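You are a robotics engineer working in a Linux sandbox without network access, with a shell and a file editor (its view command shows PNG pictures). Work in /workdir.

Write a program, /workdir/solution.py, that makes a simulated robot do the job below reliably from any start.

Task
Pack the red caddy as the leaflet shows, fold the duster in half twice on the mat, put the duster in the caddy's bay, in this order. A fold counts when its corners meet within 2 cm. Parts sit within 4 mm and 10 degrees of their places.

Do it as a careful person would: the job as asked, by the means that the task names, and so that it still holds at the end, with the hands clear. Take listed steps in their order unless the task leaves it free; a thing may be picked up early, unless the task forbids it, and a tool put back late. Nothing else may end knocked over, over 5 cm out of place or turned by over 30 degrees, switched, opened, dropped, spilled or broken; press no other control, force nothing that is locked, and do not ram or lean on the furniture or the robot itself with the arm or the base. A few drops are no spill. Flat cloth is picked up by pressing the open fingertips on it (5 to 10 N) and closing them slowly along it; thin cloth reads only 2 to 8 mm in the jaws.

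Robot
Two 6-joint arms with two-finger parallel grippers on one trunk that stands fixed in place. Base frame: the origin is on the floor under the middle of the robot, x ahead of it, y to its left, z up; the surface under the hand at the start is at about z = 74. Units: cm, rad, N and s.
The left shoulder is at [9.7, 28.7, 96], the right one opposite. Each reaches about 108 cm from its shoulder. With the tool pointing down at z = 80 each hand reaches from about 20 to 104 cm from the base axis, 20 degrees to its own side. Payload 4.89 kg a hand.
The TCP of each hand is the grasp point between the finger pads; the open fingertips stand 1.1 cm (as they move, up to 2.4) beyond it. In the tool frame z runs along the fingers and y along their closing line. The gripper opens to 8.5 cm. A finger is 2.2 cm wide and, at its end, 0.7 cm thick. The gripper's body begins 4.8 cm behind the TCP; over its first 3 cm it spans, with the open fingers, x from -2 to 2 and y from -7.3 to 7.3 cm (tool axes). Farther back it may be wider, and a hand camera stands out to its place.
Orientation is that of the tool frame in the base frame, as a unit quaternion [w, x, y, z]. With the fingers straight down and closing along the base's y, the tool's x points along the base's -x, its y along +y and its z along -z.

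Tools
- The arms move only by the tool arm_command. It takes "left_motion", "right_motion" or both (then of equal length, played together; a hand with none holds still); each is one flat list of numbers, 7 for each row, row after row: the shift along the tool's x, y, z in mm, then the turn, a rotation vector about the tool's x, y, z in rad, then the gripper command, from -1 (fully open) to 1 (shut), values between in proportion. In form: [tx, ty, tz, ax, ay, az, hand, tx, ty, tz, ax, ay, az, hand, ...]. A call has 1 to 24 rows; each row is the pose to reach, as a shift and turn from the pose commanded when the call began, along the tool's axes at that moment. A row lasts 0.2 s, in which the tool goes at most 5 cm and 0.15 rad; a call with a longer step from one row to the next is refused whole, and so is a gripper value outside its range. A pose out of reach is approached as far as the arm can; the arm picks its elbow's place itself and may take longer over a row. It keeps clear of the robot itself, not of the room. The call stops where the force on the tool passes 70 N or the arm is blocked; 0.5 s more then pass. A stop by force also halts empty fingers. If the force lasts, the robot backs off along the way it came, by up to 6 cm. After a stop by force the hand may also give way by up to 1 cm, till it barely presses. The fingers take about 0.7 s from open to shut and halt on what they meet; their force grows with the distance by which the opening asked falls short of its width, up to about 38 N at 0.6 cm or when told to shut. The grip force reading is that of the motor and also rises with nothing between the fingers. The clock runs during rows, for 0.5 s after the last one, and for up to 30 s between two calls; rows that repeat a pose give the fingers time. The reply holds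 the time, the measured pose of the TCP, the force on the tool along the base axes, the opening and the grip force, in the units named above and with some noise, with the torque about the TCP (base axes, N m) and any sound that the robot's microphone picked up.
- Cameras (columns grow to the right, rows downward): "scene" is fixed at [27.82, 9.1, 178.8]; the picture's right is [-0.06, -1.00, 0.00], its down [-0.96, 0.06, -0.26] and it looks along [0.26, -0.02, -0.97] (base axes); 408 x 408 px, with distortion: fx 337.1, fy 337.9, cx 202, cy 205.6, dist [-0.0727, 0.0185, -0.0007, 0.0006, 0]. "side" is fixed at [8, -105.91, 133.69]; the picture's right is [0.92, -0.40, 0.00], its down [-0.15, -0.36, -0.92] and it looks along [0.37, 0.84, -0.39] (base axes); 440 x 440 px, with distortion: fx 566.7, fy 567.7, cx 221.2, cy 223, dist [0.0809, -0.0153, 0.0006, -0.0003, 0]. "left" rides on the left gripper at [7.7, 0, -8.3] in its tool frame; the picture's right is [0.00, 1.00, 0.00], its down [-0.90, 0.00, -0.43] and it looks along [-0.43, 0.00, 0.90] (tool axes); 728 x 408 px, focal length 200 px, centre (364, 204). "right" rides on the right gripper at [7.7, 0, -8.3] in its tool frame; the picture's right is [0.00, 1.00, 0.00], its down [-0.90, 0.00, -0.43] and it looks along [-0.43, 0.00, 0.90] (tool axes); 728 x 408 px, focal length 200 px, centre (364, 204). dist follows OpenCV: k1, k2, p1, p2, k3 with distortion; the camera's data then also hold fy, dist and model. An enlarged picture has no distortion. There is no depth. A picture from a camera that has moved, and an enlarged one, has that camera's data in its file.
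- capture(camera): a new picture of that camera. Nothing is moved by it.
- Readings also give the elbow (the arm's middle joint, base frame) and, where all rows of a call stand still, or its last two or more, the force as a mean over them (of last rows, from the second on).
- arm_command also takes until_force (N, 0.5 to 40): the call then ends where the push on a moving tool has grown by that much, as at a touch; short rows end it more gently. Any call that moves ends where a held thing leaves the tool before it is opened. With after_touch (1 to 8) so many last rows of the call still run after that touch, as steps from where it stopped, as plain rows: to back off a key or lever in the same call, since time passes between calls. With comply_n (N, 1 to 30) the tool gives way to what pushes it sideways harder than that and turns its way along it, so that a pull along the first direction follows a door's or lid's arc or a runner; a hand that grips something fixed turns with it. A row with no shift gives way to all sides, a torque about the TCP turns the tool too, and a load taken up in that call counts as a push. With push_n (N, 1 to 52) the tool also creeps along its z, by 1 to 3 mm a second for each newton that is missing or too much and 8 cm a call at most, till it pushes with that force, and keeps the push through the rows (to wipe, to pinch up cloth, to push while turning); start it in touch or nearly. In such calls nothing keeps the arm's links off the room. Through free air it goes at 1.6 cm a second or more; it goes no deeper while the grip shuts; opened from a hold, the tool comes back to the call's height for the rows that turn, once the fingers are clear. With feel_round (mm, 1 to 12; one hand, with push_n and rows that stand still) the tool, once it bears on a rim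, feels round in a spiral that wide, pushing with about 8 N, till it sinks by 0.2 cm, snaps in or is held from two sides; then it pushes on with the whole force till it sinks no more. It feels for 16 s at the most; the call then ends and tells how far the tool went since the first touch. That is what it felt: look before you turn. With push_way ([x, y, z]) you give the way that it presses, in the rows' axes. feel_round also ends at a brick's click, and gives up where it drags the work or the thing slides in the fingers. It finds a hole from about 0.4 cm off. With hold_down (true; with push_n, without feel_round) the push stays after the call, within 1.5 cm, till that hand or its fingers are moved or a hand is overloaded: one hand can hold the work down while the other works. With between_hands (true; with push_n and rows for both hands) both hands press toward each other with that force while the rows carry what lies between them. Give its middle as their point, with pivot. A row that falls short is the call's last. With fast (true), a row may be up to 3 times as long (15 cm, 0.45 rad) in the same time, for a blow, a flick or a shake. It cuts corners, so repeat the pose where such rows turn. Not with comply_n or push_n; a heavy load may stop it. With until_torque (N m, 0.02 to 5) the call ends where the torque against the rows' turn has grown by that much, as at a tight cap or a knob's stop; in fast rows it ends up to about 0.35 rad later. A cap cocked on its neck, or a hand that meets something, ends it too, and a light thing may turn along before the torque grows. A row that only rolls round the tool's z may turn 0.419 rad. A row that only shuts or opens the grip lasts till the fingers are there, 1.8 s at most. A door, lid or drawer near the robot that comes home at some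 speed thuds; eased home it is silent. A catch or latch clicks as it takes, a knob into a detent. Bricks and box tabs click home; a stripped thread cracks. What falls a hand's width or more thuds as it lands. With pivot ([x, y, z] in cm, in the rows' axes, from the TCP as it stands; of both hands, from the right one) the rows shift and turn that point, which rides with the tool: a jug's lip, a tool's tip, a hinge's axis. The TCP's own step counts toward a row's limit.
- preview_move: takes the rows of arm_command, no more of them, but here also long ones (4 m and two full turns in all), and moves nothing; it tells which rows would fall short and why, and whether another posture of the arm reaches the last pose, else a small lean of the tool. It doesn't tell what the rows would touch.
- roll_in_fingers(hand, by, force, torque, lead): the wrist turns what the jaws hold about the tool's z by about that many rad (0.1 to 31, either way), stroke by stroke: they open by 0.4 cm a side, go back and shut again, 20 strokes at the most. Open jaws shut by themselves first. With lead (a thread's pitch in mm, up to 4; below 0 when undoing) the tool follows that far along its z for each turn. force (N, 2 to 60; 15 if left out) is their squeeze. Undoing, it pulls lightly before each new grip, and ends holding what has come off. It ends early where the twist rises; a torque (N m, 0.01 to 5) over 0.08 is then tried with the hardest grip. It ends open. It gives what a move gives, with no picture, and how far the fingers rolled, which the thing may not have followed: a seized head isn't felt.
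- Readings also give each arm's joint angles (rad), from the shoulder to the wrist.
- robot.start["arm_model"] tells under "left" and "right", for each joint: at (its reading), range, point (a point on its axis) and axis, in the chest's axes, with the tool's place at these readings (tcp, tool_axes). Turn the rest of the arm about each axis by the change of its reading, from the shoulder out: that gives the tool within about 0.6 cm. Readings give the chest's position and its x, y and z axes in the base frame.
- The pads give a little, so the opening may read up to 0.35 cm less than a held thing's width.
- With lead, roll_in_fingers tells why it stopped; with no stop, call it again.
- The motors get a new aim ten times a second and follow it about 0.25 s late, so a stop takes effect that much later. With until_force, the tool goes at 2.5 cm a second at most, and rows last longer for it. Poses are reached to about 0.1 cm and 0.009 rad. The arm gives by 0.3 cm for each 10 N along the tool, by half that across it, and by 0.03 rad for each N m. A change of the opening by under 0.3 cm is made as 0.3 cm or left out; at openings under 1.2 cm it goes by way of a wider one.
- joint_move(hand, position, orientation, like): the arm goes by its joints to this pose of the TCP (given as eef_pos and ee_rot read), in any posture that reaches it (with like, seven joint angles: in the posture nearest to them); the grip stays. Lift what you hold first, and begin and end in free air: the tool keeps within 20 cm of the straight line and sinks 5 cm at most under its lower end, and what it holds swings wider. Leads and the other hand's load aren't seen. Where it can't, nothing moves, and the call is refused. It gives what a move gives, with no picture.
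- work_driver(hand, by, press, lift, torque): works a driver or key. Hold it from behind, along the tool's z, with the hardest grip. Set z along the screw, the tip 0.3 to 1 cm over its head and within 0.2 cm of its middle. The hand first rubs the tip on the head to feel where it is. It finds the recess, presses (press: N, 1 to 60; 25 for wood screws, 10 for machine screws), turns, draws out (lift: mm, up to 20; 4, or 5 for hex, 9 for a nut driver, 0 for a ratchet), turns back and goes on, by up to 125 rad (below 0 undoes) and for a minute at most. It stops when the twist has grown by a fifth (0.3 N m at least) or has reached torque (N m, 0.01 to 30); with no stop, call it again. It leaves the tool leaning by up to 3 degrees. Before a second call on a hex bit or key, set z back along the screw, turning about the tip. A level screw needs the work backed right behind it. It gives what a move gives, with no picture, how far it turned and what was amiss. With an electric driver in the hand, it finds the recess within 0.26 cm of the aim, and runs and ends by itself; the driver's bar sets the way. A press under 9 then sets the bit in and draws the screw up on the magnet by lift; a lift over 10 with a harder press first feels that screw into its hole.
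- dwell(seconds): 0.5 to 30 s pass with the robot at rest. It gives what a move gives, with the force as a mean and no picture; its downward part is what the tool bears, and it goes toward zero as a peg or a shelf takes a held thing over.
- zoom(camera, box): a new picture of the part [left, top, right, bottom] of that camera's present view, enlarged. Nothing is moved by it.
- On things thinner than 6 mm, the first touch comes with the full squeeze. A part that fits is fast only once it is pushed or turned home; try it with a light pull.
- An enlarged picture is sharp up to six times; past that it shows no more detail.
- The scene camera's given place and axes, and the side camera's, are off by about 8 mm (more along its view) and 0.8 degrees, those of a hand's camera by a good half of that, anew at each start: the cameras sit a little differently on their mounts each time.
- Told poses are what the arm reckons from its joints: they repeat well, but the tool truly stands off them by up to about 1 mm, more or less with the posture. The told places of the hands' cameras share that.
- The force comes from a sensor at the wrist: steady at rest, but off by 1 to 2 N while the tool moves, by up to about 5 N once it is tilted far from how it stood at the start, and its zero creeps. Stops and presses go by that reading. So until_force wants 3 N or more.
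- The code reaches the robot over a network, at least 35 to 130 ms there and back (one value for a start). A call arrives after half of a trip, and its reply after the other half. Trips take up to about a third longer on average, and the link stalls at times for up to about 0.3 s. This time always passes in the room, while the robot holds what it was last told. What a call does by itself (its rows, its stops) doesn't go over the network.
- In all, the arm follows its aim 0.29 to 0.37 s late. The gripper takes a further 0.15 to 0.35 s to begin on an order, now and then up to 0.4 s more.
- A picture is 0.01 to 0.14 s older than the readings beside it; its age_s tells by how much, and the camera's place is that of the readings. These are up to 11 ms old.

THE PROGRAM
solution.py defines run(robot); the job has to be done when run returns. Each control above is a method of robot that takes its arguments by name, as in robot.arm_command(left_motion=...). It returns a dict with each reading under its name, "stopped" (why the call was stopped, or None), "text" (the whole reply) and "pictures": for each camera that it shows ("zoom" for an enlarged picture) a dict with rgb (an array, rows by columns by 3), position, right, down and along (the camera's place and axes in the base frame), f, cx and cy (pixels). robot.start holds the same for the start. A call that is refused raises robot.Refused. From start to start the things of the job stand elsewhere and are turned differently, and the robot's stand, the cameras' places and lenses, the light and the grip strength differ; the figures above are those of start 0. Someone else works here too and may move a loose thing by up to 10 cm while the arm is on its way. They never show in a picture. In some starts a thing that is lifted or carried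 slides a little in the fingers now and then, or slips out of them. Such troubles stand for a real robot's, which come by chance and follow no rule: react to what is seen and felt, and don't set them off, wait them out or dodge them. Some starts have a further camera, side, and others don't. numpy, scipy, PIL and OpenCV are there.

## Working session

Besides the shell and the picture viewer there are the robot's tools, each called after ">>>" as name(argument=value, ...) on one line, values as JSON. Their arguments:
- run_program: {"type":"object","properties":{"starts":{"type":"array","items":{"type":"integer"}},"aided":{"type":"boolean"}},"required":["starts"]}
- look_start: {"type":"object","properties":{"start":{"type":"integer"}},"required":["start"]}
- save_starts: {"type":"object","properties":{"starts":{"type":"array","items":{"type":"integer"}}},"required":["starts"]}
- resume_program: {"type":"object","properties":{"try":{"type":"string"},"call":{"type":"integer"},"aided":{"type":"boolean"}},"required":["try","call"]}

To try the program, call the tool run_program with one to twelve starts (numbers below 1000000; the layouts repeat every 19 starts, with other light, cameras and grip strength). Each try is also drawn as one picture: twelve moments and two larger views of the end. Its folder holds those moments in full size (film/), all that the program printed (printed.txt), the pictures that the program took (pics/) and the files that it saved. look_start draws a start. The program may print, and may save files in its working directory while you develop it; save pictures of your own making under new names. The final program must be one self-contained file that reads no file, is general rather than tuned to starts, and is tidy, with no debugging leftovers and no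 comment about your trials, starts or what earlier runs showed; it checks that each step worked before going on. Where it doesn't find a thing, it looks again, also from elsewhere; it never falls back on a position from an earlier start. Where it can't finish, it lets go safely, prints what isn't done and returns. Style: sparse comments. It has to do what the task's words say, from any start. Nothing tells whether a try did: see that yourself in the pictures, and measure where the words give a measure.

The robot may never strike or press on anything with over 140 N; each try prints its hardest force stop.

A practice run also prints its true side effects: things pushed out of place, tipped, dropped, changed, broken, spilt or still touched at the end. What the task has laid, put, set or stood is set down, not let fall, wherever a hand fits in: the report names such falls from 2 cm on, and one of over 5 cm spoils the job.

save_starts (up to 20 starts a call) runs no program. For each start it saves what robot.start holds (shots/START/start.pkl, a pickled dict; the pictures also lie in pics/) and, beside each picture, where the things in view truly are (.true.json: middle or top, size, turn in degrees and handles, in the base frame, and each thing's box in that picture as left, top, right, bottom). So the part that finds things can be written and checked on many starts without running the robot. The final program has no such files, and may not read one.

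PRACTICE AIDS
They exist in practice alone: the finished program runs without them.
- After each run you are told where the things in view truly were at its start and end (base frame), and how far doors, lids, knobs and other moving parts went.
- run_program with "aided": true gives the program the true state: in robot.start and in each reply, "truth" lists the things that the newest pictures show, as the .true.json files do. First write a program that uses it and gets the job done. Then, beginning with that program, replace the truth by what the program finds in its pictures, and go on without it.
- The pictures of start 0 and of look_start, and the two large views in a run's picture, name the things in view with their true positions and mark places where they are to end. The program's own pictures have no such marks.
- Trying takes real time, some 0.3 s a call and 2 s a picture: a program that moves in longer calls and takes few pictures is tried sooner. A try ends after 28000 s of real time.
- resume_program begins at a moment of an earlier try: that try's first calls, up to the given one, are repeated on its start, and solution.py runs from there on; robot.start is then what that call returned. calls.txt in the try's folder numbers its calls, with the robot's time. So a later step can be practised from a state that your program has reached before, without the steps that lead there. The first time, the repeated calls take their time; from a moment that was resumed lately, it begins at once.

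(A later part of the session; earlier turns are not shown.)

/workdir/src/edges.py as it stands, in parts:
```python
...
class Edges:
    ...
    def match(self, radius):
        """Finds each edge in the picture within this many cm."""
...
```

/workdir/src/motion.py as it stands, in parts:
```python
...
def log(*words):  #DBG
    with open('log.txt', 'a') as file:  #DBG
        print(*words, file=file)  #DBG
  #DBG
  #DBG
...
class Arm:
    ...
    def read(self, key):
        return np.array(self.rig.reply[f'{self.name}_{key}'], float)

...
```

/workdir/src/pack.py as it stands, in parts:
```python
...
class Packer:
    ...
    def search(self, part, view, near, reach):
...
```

View /workdir/w/a.png

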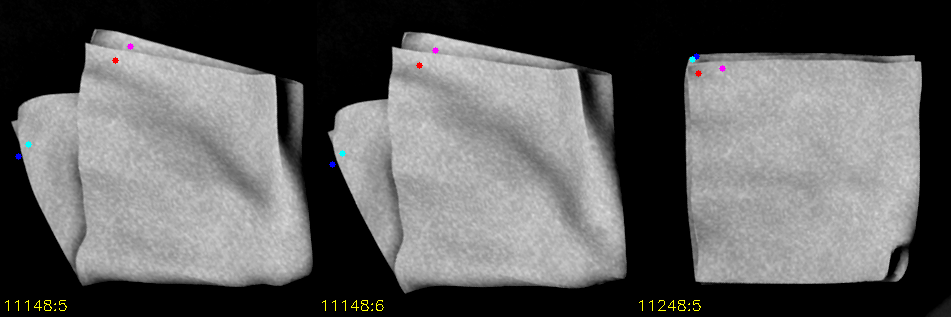

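```bash
cd /workdir && grep -v "guess" runs/110_start52/log.txt | sed -n '1,200p' | cut -c1-170 | awk '/brake|TROUBLE|grip|seated|route|caddy/' | sed -n '6,50p'; cat runs/110_start52/printed.txt | tail -12; grep guess runs/110_start52/log.txt | tail -12; echo; echo ======; cat runs/110_start40/printed.txt; grep -n "chain\|TROUBLE\|PACKED" runs/110_start40/log.txt | grep -v guess | cut -c1-170 | head -40
```

```text
   seated? bulb carton 0.08 1.00
brake fl hover t 61.3 w 0.0 lean 0.00 [75.37 17.45 78.4 ] [-0.17  0.05 -0.  ] -92.0 0
brake fl down 0.49 t 68.1 w 7.2 lean 0.90 [75.42 17.43 78.4 ] [-0.22  0.07  0.  ] -92.0 0
brake fl hover t 76.0 w 0.0 lean 0.00 [75.4  17.48 78.4 ] [-0.2   0.02 -0.  ] -92.0 0
brake fl down 0.54 t 82.8 w 7.25 lean 0.90 [75.42 17.4  78.4 ] [-0.22  0.1   0.  ] -92.0 0
   grip [ 0.   -0.   -0.14] tip -0.114 0.57
   route 3 0
   grip [-0.   -0.02  0.02] tip -0.017 0.74
   caddy [ 0.023 -0.014  0.   ] 0.91
brake fl touch 0.96 F [ 0.9 -1.   0.5] M [0.14 0.08 0.1 ] t 97.4 w 4.41 lean 0.78 [ 81.25 -23.5   84.51] [-0.15 -0.   -4.41] -90.0 7
   grip [ 0.   -0.   -0.03] tip -0.014 0.72
   caddy [-0.021  0.006 -0.001] 0.84
brake fl touch 0.99 F [ 0.6 -1.   1. ] M [0.15 0.09 0.1 ] t 101.9 w 4.41 lean 0.78 [ 81.24 -23.48  80.94] [-0.14  0.08 -0.74] -90.0 7
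   grip [-0.   -0.    0.01] tip -0.019 0.70
   caddy [ 0.004 -0.029  0.   ] 0.84
brake fl touch 0.97 F [ 0.1 -1.   1.1] M [0.15 0.03 0.09] t 106.4 w 4.41 lean 0.78 [ 81.22 -23.56  80.87] [-0.02  0.06 -0.77] -90.0 7
   grip [ 0.   -0.    0.01] tip -0.016 0.71
   caddy [-0.006  0.022 -0.001] 0.82
brake fl touch 0.99 F [ 0.1 -0.8  0.9] M [0.13 0.01 0.09] t 110.9 w 4.41 lean 0.79 [ 81.4  -23.49  80.88] [-0.4   0.09 -0.68] -90.0 6
   grip [-0.    0.   -0.04] tip -0.016 0.69
   caddy [ 0.005 -0.024  0.001] 0.79
brake fl touch 1.29 F [ 0.  -0.8  0.3] M [ 0.13 -0.06  0.08] t 115.3 w 4.41 lean 0.78 [ 81.04 -23.6   80.91] [ 0.06  0.3  -0.51] -90.0 7
   grip [-0.   -0.    0.02] tip -0.018 0.69
   caddy [-0.02   0.009 -0.001] 0.79
brake fl touch 1.27 F [ 0.5 -1.   0.8] M [0.07 0.04 0.11] t 119.5 w 4.41 lean 0.78 [ 81.17 -23.33  80.83] [-0.17 -0.27 -0.43] -90.0 7
   grip [-0.    0.   -0.01] tip -0.017 0.71
   caddy [ 0.016  0.003 -0.   ] 0.79
brake fl touch 1.01 F [ 0.4 -1.4  0.2] M [ 0.18 -0.03  0.13] t 123.9 w 4.41 lean 0.79 [ 81.21 -23.7   80.86] [-0.11  0.3  -0.66] -90.0 6
   grip [0.   0.   0.02] tip -0.013 0.69
   caddy [-0.017  0.008  0.   ] 0.81
brake fl touch 1.00 F [ 1.1 -0.4  1.8] M [0.07 0.17 0.03] t 128.4 w 4.41 lean 0.78 [ 81.44 -23.46  80.88] [-0.44 -0.14 -0.68] -90.0 7
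   grip [ 0.   -0.    0.02] tip -0.015 0.71
   caddy [-0.015 -0.001 -0.   ] 0.79
brake fl touch 0.98 F [-0.2 -1.4  0.7] M [0.18 0.02 0.14] t 132.9 w 4.41 lean 0.78 [ 81.05 -23.63  80.88] [-0.15  0.23 -0.68] -90.0 7
   grip [-0.   -0.   -0.01] tip -0.017 0.70
   caddy [ 0.04  -0.005  0.   ] 0.79
brake fl touch 0.96 F [ 0.3 -1.2  1. ] M [0.17 0.06 0.12] t 137.5 w 4.41 lean 0.78 [ 81.01 -23.39  80.87] [ 0.19 -0.11 -0.77] -90.0 7
   grip [0. 0. 0.] tip -0.016 0.70
   caddy [-0.049  0.007 -0.001] 0.84
brake fl touch 0.97 F [ 0.1 -0.6  1.3] M [0.04 0.08 0.07] t 142.0 w 4.41 lean 0.79 [ 81.33 -23.68  80.86] [-0.03  0.18 -0.76] -90.0 6
   grip [-0.   -0.    0.01] tip -0.020 0.70
   caddy [ 0.045 -0.004  0.001] 0.80
brake fl touch 1.00 F [ 0.9 -1.2  0.7] M [0.16 0.02 0.11] t 146.5 w 4.41 lean 0.78 [ 81.54 -23.55  80.86] [-0.74  0.05 -0.66] -90.0 7
   grip [ 0.    0.   -0.01] tip -0.016 0.71
   caddy [-0.039  0.    -0.   ] 0.79
  File "solution.py", line 1721, in pack_caddy
    self.packer.pack_all()
    ~~~~~~~~~~~~~~~~~~~~^^
  File "solution.py", line 1085, in pack_all
    self.pack(part)
    ~~~~~~~~~^^^^^^
  File "solution.py", line 1077, in pack
    self.survey([part])
    ~~~~~~~~~~~^^^^^^^^
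  File "solution.py", line 874, in survey
    raise Failed(f'the {missing[0].name} was not found')
<run_path>.Failed: the brake fluid bottle was not found
      guess brake fluid bottle 0.00 0.44 [ 29.5 -29.4  76.2]
      guess brake fluid bottle 0.00 0.50 [ 70.1 -26.4  77.7]
      guess brake fluid bottle 0.00 0.26 [ 74.1 -16.   80.3]
      guess brake fluid bottle 0.00 0.51 [ 67.9 -16.4  81.6]
      guess brake fluid bottle 0.00 0.28 [ 75.3 -17.8  74.3]
      guess brake fluid bottle 0.00 0.28 [53.3 14.5 78.4]
      guess brake fluid bottle 0.00 0.37 [ 69.5 -22.3  83.6]
      guess brake fluid bottle 0.00 0.30 [ 68.3 -18.4  77.8]
      guess brake fluid bottle 0.00 0.38 [ 70.5 -25.   79.3]
      guess brake fluid bottle 0.00 0.32 [ 74.7 -16.9  79.1]
      guess brake fluid bottle 0.00 0.36 [ 73.8 -17.1  79.3]
      guess brake fluid bottle 0.00 0.28 [53.2 12.1 75.9]

======
Trying again: a move was stopped (stopped in row 8 (right hand): the held thing left the tool; the commanded pose is now the measured one).
64:chain lu hover t 84.2 w 6.32 lean 0.00 [ 61.09 -13.44  79.4 ] [-0.09 -0.06 -0.  ] -90.0 0
65:chain lu down 0.97 t 89.8 w 6.32 lean 0.00 [ 61.1  -13.43  79.4 ] [-0.1  -0.07 -0.  ] -90.0 0
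70:chain lu touch 0.70 F [-0.1  0.2  1. ] M [-0.07 -0.05  0.01] t 99.4 w 3.43 lean 0.01 [ 64.63 -26.37  82.44] [ 0.07 -0.13 -2.14] -81.0 0
73:chain lu touch 0.04 F [-0.2  0.6  0.6] M [-0.1  -0.05  0.01] t 105.1 w 3.43 lean 0.00 [ 64.65 -26.45  81.22] [ 0.05 -0.05 -0.92] -81.0 1
75:chain lu left t 107.9 w 4.35 lean 0.00 [ 64.61 -26.46  80.3 ] [ 0.09  0.06 -0.  ] -81.0 0
76:   seated? chain lube can 0.17 0.99
104:patch ti TROUBLE a move was stopped (stopped in row 8 (right hand): the held thing left the tool; the commanded pose is now the measured one) t 167.8 w 0.54 lean 0.01
144:   seated? chain lube can 0.13 0.84
150:PACKED 245.7 FIX [0.003, -0.0, 0.008, 0.377, 0.473, -0.792]
```

```bash
cd /workdir && python3 - <<'E'
import glob,re
n=0
for f in sorted(glob.glob('runs/*/log.txt')):
    L=open(f).read().split('\n')
    for i,l in enumerate(L):
        m=re.match(r'   grip .* tip (\S+) (\S+)',l)
        if m:
            n+=1
            if abs(float(m[1]))>0.04:
                t=next((x for x in L[i:i+8] if ' touch ' in x),'')
                print(f[5:-8],l.strip(),'|',t[:20],t[-12:],re.search(r'lean \S+',t)[0] if t else '')
print(n)
E
grep -n "STOP\|round" runs/110_start40/log.txt | cut -c1-110 | head -40; ls runs/110_start40/film
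```

```text
032_start16 grip [-0.   -0.11 -0.09] tip -0.049 0.80 |   
032_start22 grip [-0.   -0.07 -0.11] tip -0.048 0.81 |   
032_start4 grip [-0.   0.  -0.3] tip -0.062 0.67 |   
081_start33 grip [-0.   -0.   -0.19] tip -0.156 0.54 | brake fl touch 0.93  .45] -90.0 9 lean 0.74
081_start33 grip [0.   0.03 0.54] tip 0.071 0.77 | brake fl touch 1.18  .08] -90.0 3 lean 0.81
110_start38 grip [-0.    0.14 -0.05] tip -0.045 0.25 |   
110_start47 grip [0.   0.03 0.01] tip 0.060 0.99 | box span touch 0.47  .66] -42.0 8 lean 0.21
110_start52 grip [ 0.   -0.   -0.14] tip -0.114 0.57 | brake fl touch 0.96  .41] -90.0 7 lean 0.78
722
151:round 0 area 187 t 250.1 [[56.5, 35.2, 75.5], [61.1, 28.3, 74.1], [57.8, 23.9, 74.4], [68.6, 35.8, 74.1]] 
154:round 1 area 303 t 277.4 [[46.7, 5.8, 74.6], [47.7, -4.2, 75.0], [37.8, -14.7, 75.7], [58.7, -2.3, 76.3]] 
156:   STOP stopped in row 2 (left hand): the held thing left the tool; the commanded pose is now the 
159:round 2 area 236 t 313.9 [[36.8, -15.1, 74.8], [51.0, 0.7, 74.8], [55.3, -0.5, 76.3], [43.3, -1.7, 74.6]] 
162:round 3 area 283 t 341.4 [[64.3, 3.4, 77.0], [51.8, -0.2, 74.8], [45.8, -12.8, 75.8], [47.2, 1.6, 74.6]] 0
165:round 4 area 167 t 368.1 [[50.3, -4.4, 77.6], [45.3, -17.1, 75.3], [49.9, -3.7, 76.6], [39.0, -10.4, 78.7]
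168:round 5 area 306 t 395.1 [[40.8, -15.8, 76.2], [60.5, -5.0, 76.9], [49.8, 14.6, 78.4], [51.5, -1.9, 74.6]]
174:round 6 area 336 t 442.4 [[39.5, -18.8, 74.8], [60.3, -4.1, 74.6], [42.7, 13.7, 75.9], [59.9, -5.8, 74.6]]
180:round 7 area 744 t 496.1 [[40.7, -15.6, 74.6], [67.4, -15.6, 74.2], [69.3, 10.0, 74.1], [42.6, 10.7, 76.5]
183:round 7 area 755 t 523.6 [[40.9, -16.0, 74.7], [67.7, -15.9, 74.1], [69.5, 10.3, 74.1], [43.6, 9.7, 75.9]]
187:round 7 area 760 t 538.6 [[42.6, -17.7, 74.7], [69.4, -17.7, 74.1], [71.0, 8.7, 74.1], [45.0, 8.3, 75.9]] 
190:round 7 area 762 t 564.0 [[43.6, -18.7, 74.8], [70.4, -18.7, 74.1], [72.1, 7.5, 74.1], [46.3, 7.4, 75.8]] 
194:   STOP stopped in row 2 (right hand): the held thing left the tool; the commanded pose is now the
198:round 8 area 745 t 619.3 [[36.6, -15.5, 74.6], [63.1, -12.6, 74.6], [62.0, 13.9, 74.6], [37.2, 9.6, 76.0]]
201:round 8 area 753 t 644.4 [[36.3, -15.6, 74.7], [63.7, -13.3, 74.6], [62.1, 14.1, 74.6], [37.5, 9.3, 74.7]]
208:round 9 area 511 t 687.8 [[52.0, -1.6, 74.7], [62.1, -16.4, 74.6], [54.2, 3.4, 74.6], [44.1, 11.6, 75.9]] 
213:round 10 area 519 t 725.9 [[44.8, -8.2, 74.9], [68.5, -16.9, 74.6], [59.9, 6.2, 74.9], [57.8, 12.2, 75.9]]
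218:round 11 area 749 t 767.3 [[35.9, 10.1, 76.1], [36.0, -15.8, 74.6], [62.8, -16.7, 75.0], [60.3, 7.9, 75.8]
221:round 11 area 760 t 792.5 [[34.8, 10.0, 75.0], [35.3, -16.6, 74.6], [62.0, -17.8, 74.7], [59.6, 7.1, 74.7]
225:round 12 area 439 t 819.9 [[50.0, 2.5, 77.5], [59.4, -18.8, 74.9], [43.2, -7.3, 74.6], [53.9, 12.1, 74.6]]
228:   STOP stopped in row 2 (left hand): the held thing left the tool; the commanded pose is now the 
233:round 13 area 635 t 892.7 [[61.9, -10.2, 75.0], [35.6, -9.3, 75.1], [36.5, 9.6, 75.9], [61.9, 7.3, 74.6]] 
239:round 14 area 622 t 948.6 [[42.0, -14.3, 75.4], [38.5, 11.4, 74.8], [58.6, 12.7, 75.2], [56.6, -13.7, 75.3
244:round 15 area 743 t 987.0 [[43.8, -18.4, 74.6], [42.6, 8.1, 75.6], [68.9, 10.8, 75.2], [68.2, -14.8, 75.1]
247:round 15 area 746 t 1013.4 [[43.5, -18.7, 74.6], [42.7, 8.1, 75.4], [69.1, 10.8, 74.7], [67.7, -14.9, 74.5
251:round 15 area 767 t 1028.0 [[40.3, -15.5, 74.6], [39.0, 11.3, 75.4], [65.5, 13.9, 75.2], [67.3, -13.3, 74.
254:round 15 area 772 t 1054.0 [[40.3, -15.6, 74.6], [38.3, 11.9, 75.2], [65.7, 14.1, 75.0], [67.7, -13.5, 74.
00_0s.png
01_35s.png
02_84s.png
03_125s.png
04_177s.png
05_281s.png
06_397s.png
07_608s.png
08_716s.png
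09_840s.png
10_1037s.png
11_1162s.png
```

View /workdir/runs/110_start40/film.png

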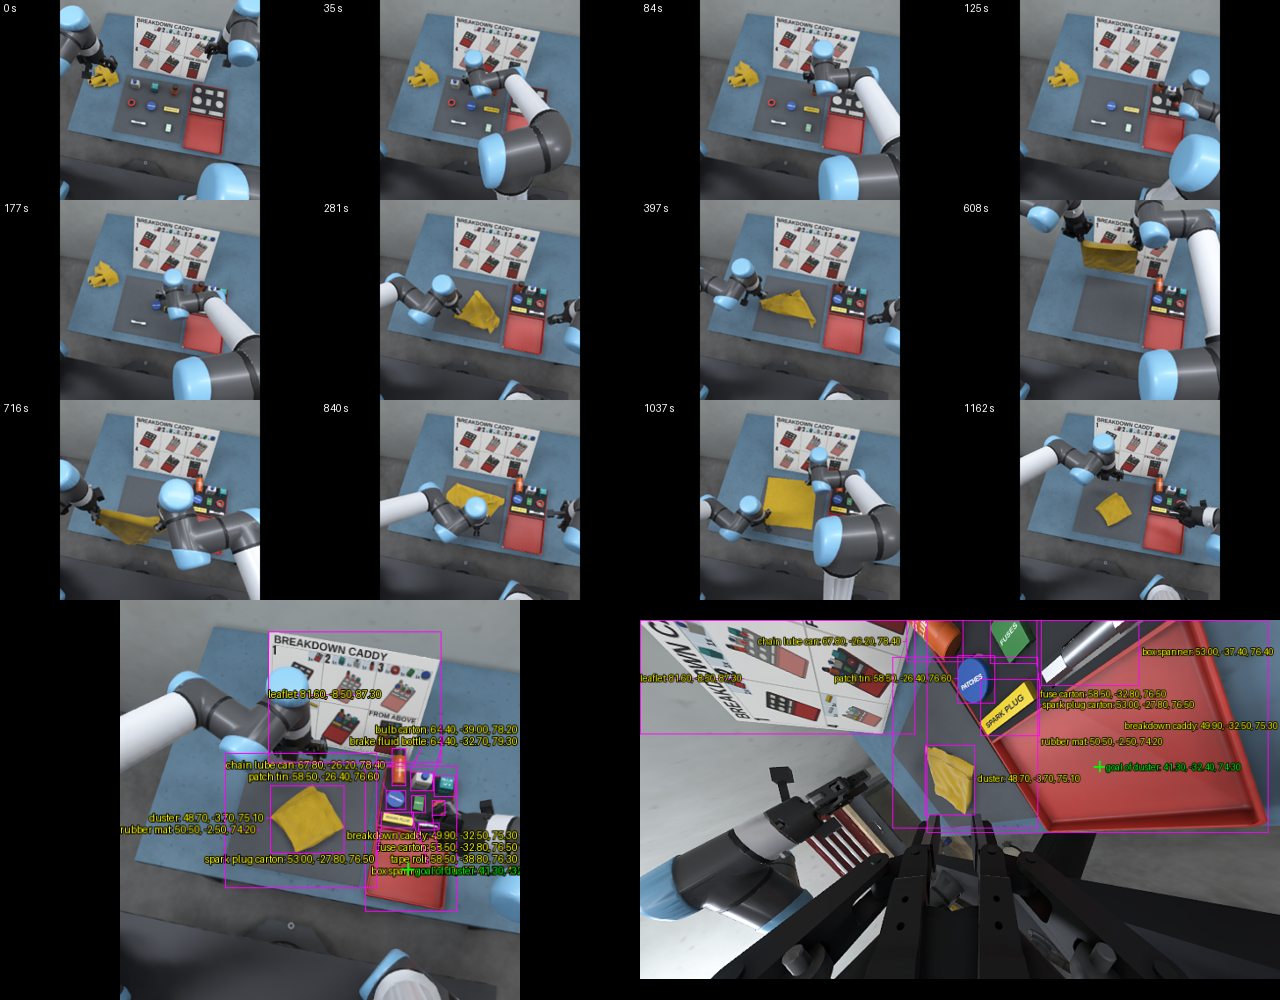

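```bash
cd /workdir && grep -v guess runs/110_start47/log.txt | grep -n -A14 "box span hover" | cut -c1-170 | head -40; grep -h "box span touch\|box span left" runs/110_*/log.txt runs/081_*/log.txt | sed 's/F .* t / t /' | cut -c1-120
```

```text
65:box span hover t 199.0 w 5.24 lean 0.15 [ 69.22 -12.04  75.5 ] [ 0.08  0.04 -0.  ] -45.0 0
66-box span down 0.99 t 202.5 w 5.24 lean 0.15 [ 69.23 -12.05  75.5 ] [ 0.07  0.05 -0.  ] -45.0 0
67-   grip [ 0.   -0.09  0.02] tip 0.002 1.00
68-   route 0 2
69-   grip [0.   0.03 0.01] tip 0.060 0.99
70-   caddy [ 0.017 -0.069 -0.003] 0.60
71-box span touch 0.47 F [-0.3 -0.4  1.1] M [ 0.03 -0.07  0.02] t 216.0 w 1.96 lean 0.21 [ 96.96 -43.79  78.56] [ 0.14 -0.01 -1.66] -42.0 8
72-   caddy [ 0.031 -0.003  0.003] 0.71
73-box span left t 219.6 w 2.76 lean 0.21 [ 96.99 -43.79  76.4 ] [ 0.11 -0.01  0.5 ] -43.0 8
74-   seated? box spanner 0.02 0.79
75-spark pl hover t 222.8 w 5.04 lean 0.00 [ 87.61 -16.29  75.6 ] [ 0.09 -0.01 -0.  ] -45.0 0
76-spark pl down 1.00 t 226.4 w 5.04 lean 0.00 [ 87.62 -16.33  75.6 ] [ 0.08  0.03 -0.  ] -45.0 0
77-   grip [-0.   -0.09  0.04] tip 0.003 0.86
78-   route 0 4
79-   grip [ 0.    0.03 -0.04] tip -0.001 0.81
box span touch 0.25  t 266.5 w 1.95 lean 0.01 [ 59.12 -31.61  78.57] [-0.02 -0.19 -1.87] -96.0 0
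box span left t 269.3 w 2.81 lean 0.01 [ 59.13 -31.6   76.4 ] [-0.03 -0.2   0.  ] -96.0 0
box span touch 0.26  t 196.4 w 1.96 lean 0.00 [ 57.99 -44.74  78.64] [ 0.01  0.14 -1.94] -90.0 0
box span left t 199.7 w 2.8 lean 0.00 [ 58.01 -44.77  76.4 ] [-0.01  0.17  0.  ] -90.0 0
box span touch 0.21  t 220.1 w 1.97 lean 0.01 [ 52.9  -37.36  78.54] [-0.1  -0.04 -1.94] -91.0 0
box span left t 223.0 w 2.75 lean 0.01 [ 52.9  -37.31  76.4 ] [ 0.1  -0.09  0.  ] -91.0 0
box span touch 0.48  t 197.9 w 1.96 lean 0.01 [ 73.29 -39.    78.64] [ 0.11  0.1  -1.74] -86.0 0
box span left t 200.9 w 2.76 lean 0.01 [ 73.27 -38.92  76.4 ] [0.13 0.02 0.  ] -86.0 0
box span touch 0.40  t 229.0 w 1.95 lean 0.00 [ 96.35 -43.06  78.65] [-0.15 -0.14 -1.85] -41.0 1
box span left t 232.8 w 2.77 lean 0.00 [ 96.31 -43.18  76.4 ] [-0.01  0.08  0.  ] -41.0 0
box span touch 0.20  t 205.3 w 1.96 lean 0.00 [ 63.32 -33.4   78.52] [-0.12 -0.   -1.92] -90.0 0
box span left t 208.1 w 2.76 lean 0.00 [ 63.23 -33.36  76.4 ] [ 0.07 -0.04  0.  ] -90.0 0
box span touch 0.25  t 318.0 w 1.96 lean 0.01 [ 73.08 -44.22  78.57] [ 0.02  0.12 -1.97] -92.0 1
box span left t 320.7 w 2.75 lean 0.01 [ 73.04 -44.19  76.4 ] [0.16 0.09 0.  ] -92.0 0
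box span touch 0.36  t 206.5 w 1.97 lean 0.00 [ 62.66 -38.94  78.62] [ 0.04 -0.16 -1.82] -90.0 0
box span left t 209.3 w 2.75 lean 0.00 [ 62.69 -39.01  76.4 ] [ 0.01 -0.09  0.  ] -90.0 0
box span touch 0.47  t 216.0 w 1.96 lean 0.21 [ 96.96 -43.79  78.56] [ 0.14 -0.01 -1.66] -42.0 8
box span left t 219.6 w 2.76 lean 0.21 [ 96.99 -43.79  76.4 ] [ 0.11 -0.01  0.5 ] -43.0 8
box span touch 0.38  t 187.0 w 1.95 lean 0.00 [ 68.82 -33.48  78.66] [ 0.08  0.18 -1.96] -88.0 0
box span left t 190.3 w 2.75 lean 0.00 [ 68.84 -33.41  76.4 ] [0.06 0.11 0.  ] -88.0 0
box span touch 0.32  t 329.6 w 1.96 lean 0.00 [ 79.39 -43.23  78.59] [ 0.11 -0.07 -1.89] -90.0 0
box span left t 332.5 w 2.75 lean 0.00 [ 79.34 -43.25  76.4 ] [ 0.16 -0.05  0.  ] -90.0 0
box span touch 0.15  t 201.9 w 1.92 lean 0.01 [ 59.2  -28.86  78.6 ] [-0.    0.16 -2.1 ] -91.0 1
box span left t 204.8 w 2.75 lean 0.01 [ 59.22 -28.85  76.4 ] [0.08 0.15 0.  ] -91.0 0
box span touch 0.37  t 385.0 w 1.96 lean 0.00 [ 58.05 -44.75  78.55] [-0.05  0.05 -1.75] -90.0 0
box span left t 387.7 w 2.72 lean 0.00 [ 58.04 -44.73  76.4 ] [-0.04  0.03  0.  ] -90.0 0
box span touch 0.44  t 195.1 w 1.96 lean 0.01 [ 52.79 -37.16  78.56] [ 0.01 -0.14 -1.76] -91.0 0
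box span left t 197.8 w 2.75 lean 0.01 [ 52.83 -37.25  76.4 ] [-0.03  0.05  0.  ] -91.0 0
box span touch -0.01  t 221.9 w 1.79 lean 0.02 [ 95.57 -43.73  78.61] [ 0.03  0.13 -2.21] -42.0 1
box span left t 224.7 w 2.72 lean 0.02 [ 95.67 -43.77  76.4 ] [-0.07  0.17  0.  ] -41.0 0
box span touch 0.23  t 207.8 w 1.95 lean 0.01 [ 63.19 -33.49  78.57] [ 0.01 -0.01 -1.87] -90.0 0
box span left t 210.6 w 2.75 lean 0.01 [ 63.22 -33.49  76.4 ] [-0.02 -0.01  0.  ] -90.0 0
box span touch 0.34  t 214.2 w 1.95 lean 0.00 [ 72.92 -44.12  78.55] [ 0.18  0.02 -1.75] -92.0 0
box span left t 217.0 w 2.77 lean 0.00 [ 72.95 -44.1   76.4 ] [0.15 0.   0.  ] -93.0 0
box span touch 0.39  t 216.8 w 1.96 lean 0.16 [ 96.82 -43.94  78.62] [ 0.08  0.04 -1.82] -42.0 0
box span left t 219.5 w 2.81 lean 0.16 [ 96.84 -43.98  76.4 ] [0.06 0.08 0.  ] -42.0 0
box span touch 0.40  t 233.5 w 1.96 lean 0.01 [ 69.46 -28.21  78.57] [ 0.04 -0.09 -1.77] -90.0 1
box span left t 236.4 w 2.76 lean 0.01 [ 69.51 -28.21  76.4 ] [-0.01 -0.09  0.  ] -90.0 0
box span touch 0.45  t 195.1 w 1.95 lean 0.01 [ 64.44 -33.57  78.64] [-0.04  0.07 -1.74] -89.0 1
box span left t 197.7 w 2.77 lean 0.01 [ 64.39 -33.56  76.4 ] [0.11 0.06 0.  ] -89.0 0
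box span touch 0.39  t 203.2 w 1.96 lean 0.00 [ 73.76 -39.34  78.61] [ 0.14  0.04 -1.81] -85.0 1
box span left t 206.0 w 2.73 lean 0.00 [ 73.75 -39.38  76.4 ] [0.15 0.08 0.  ] -85.0 0
```

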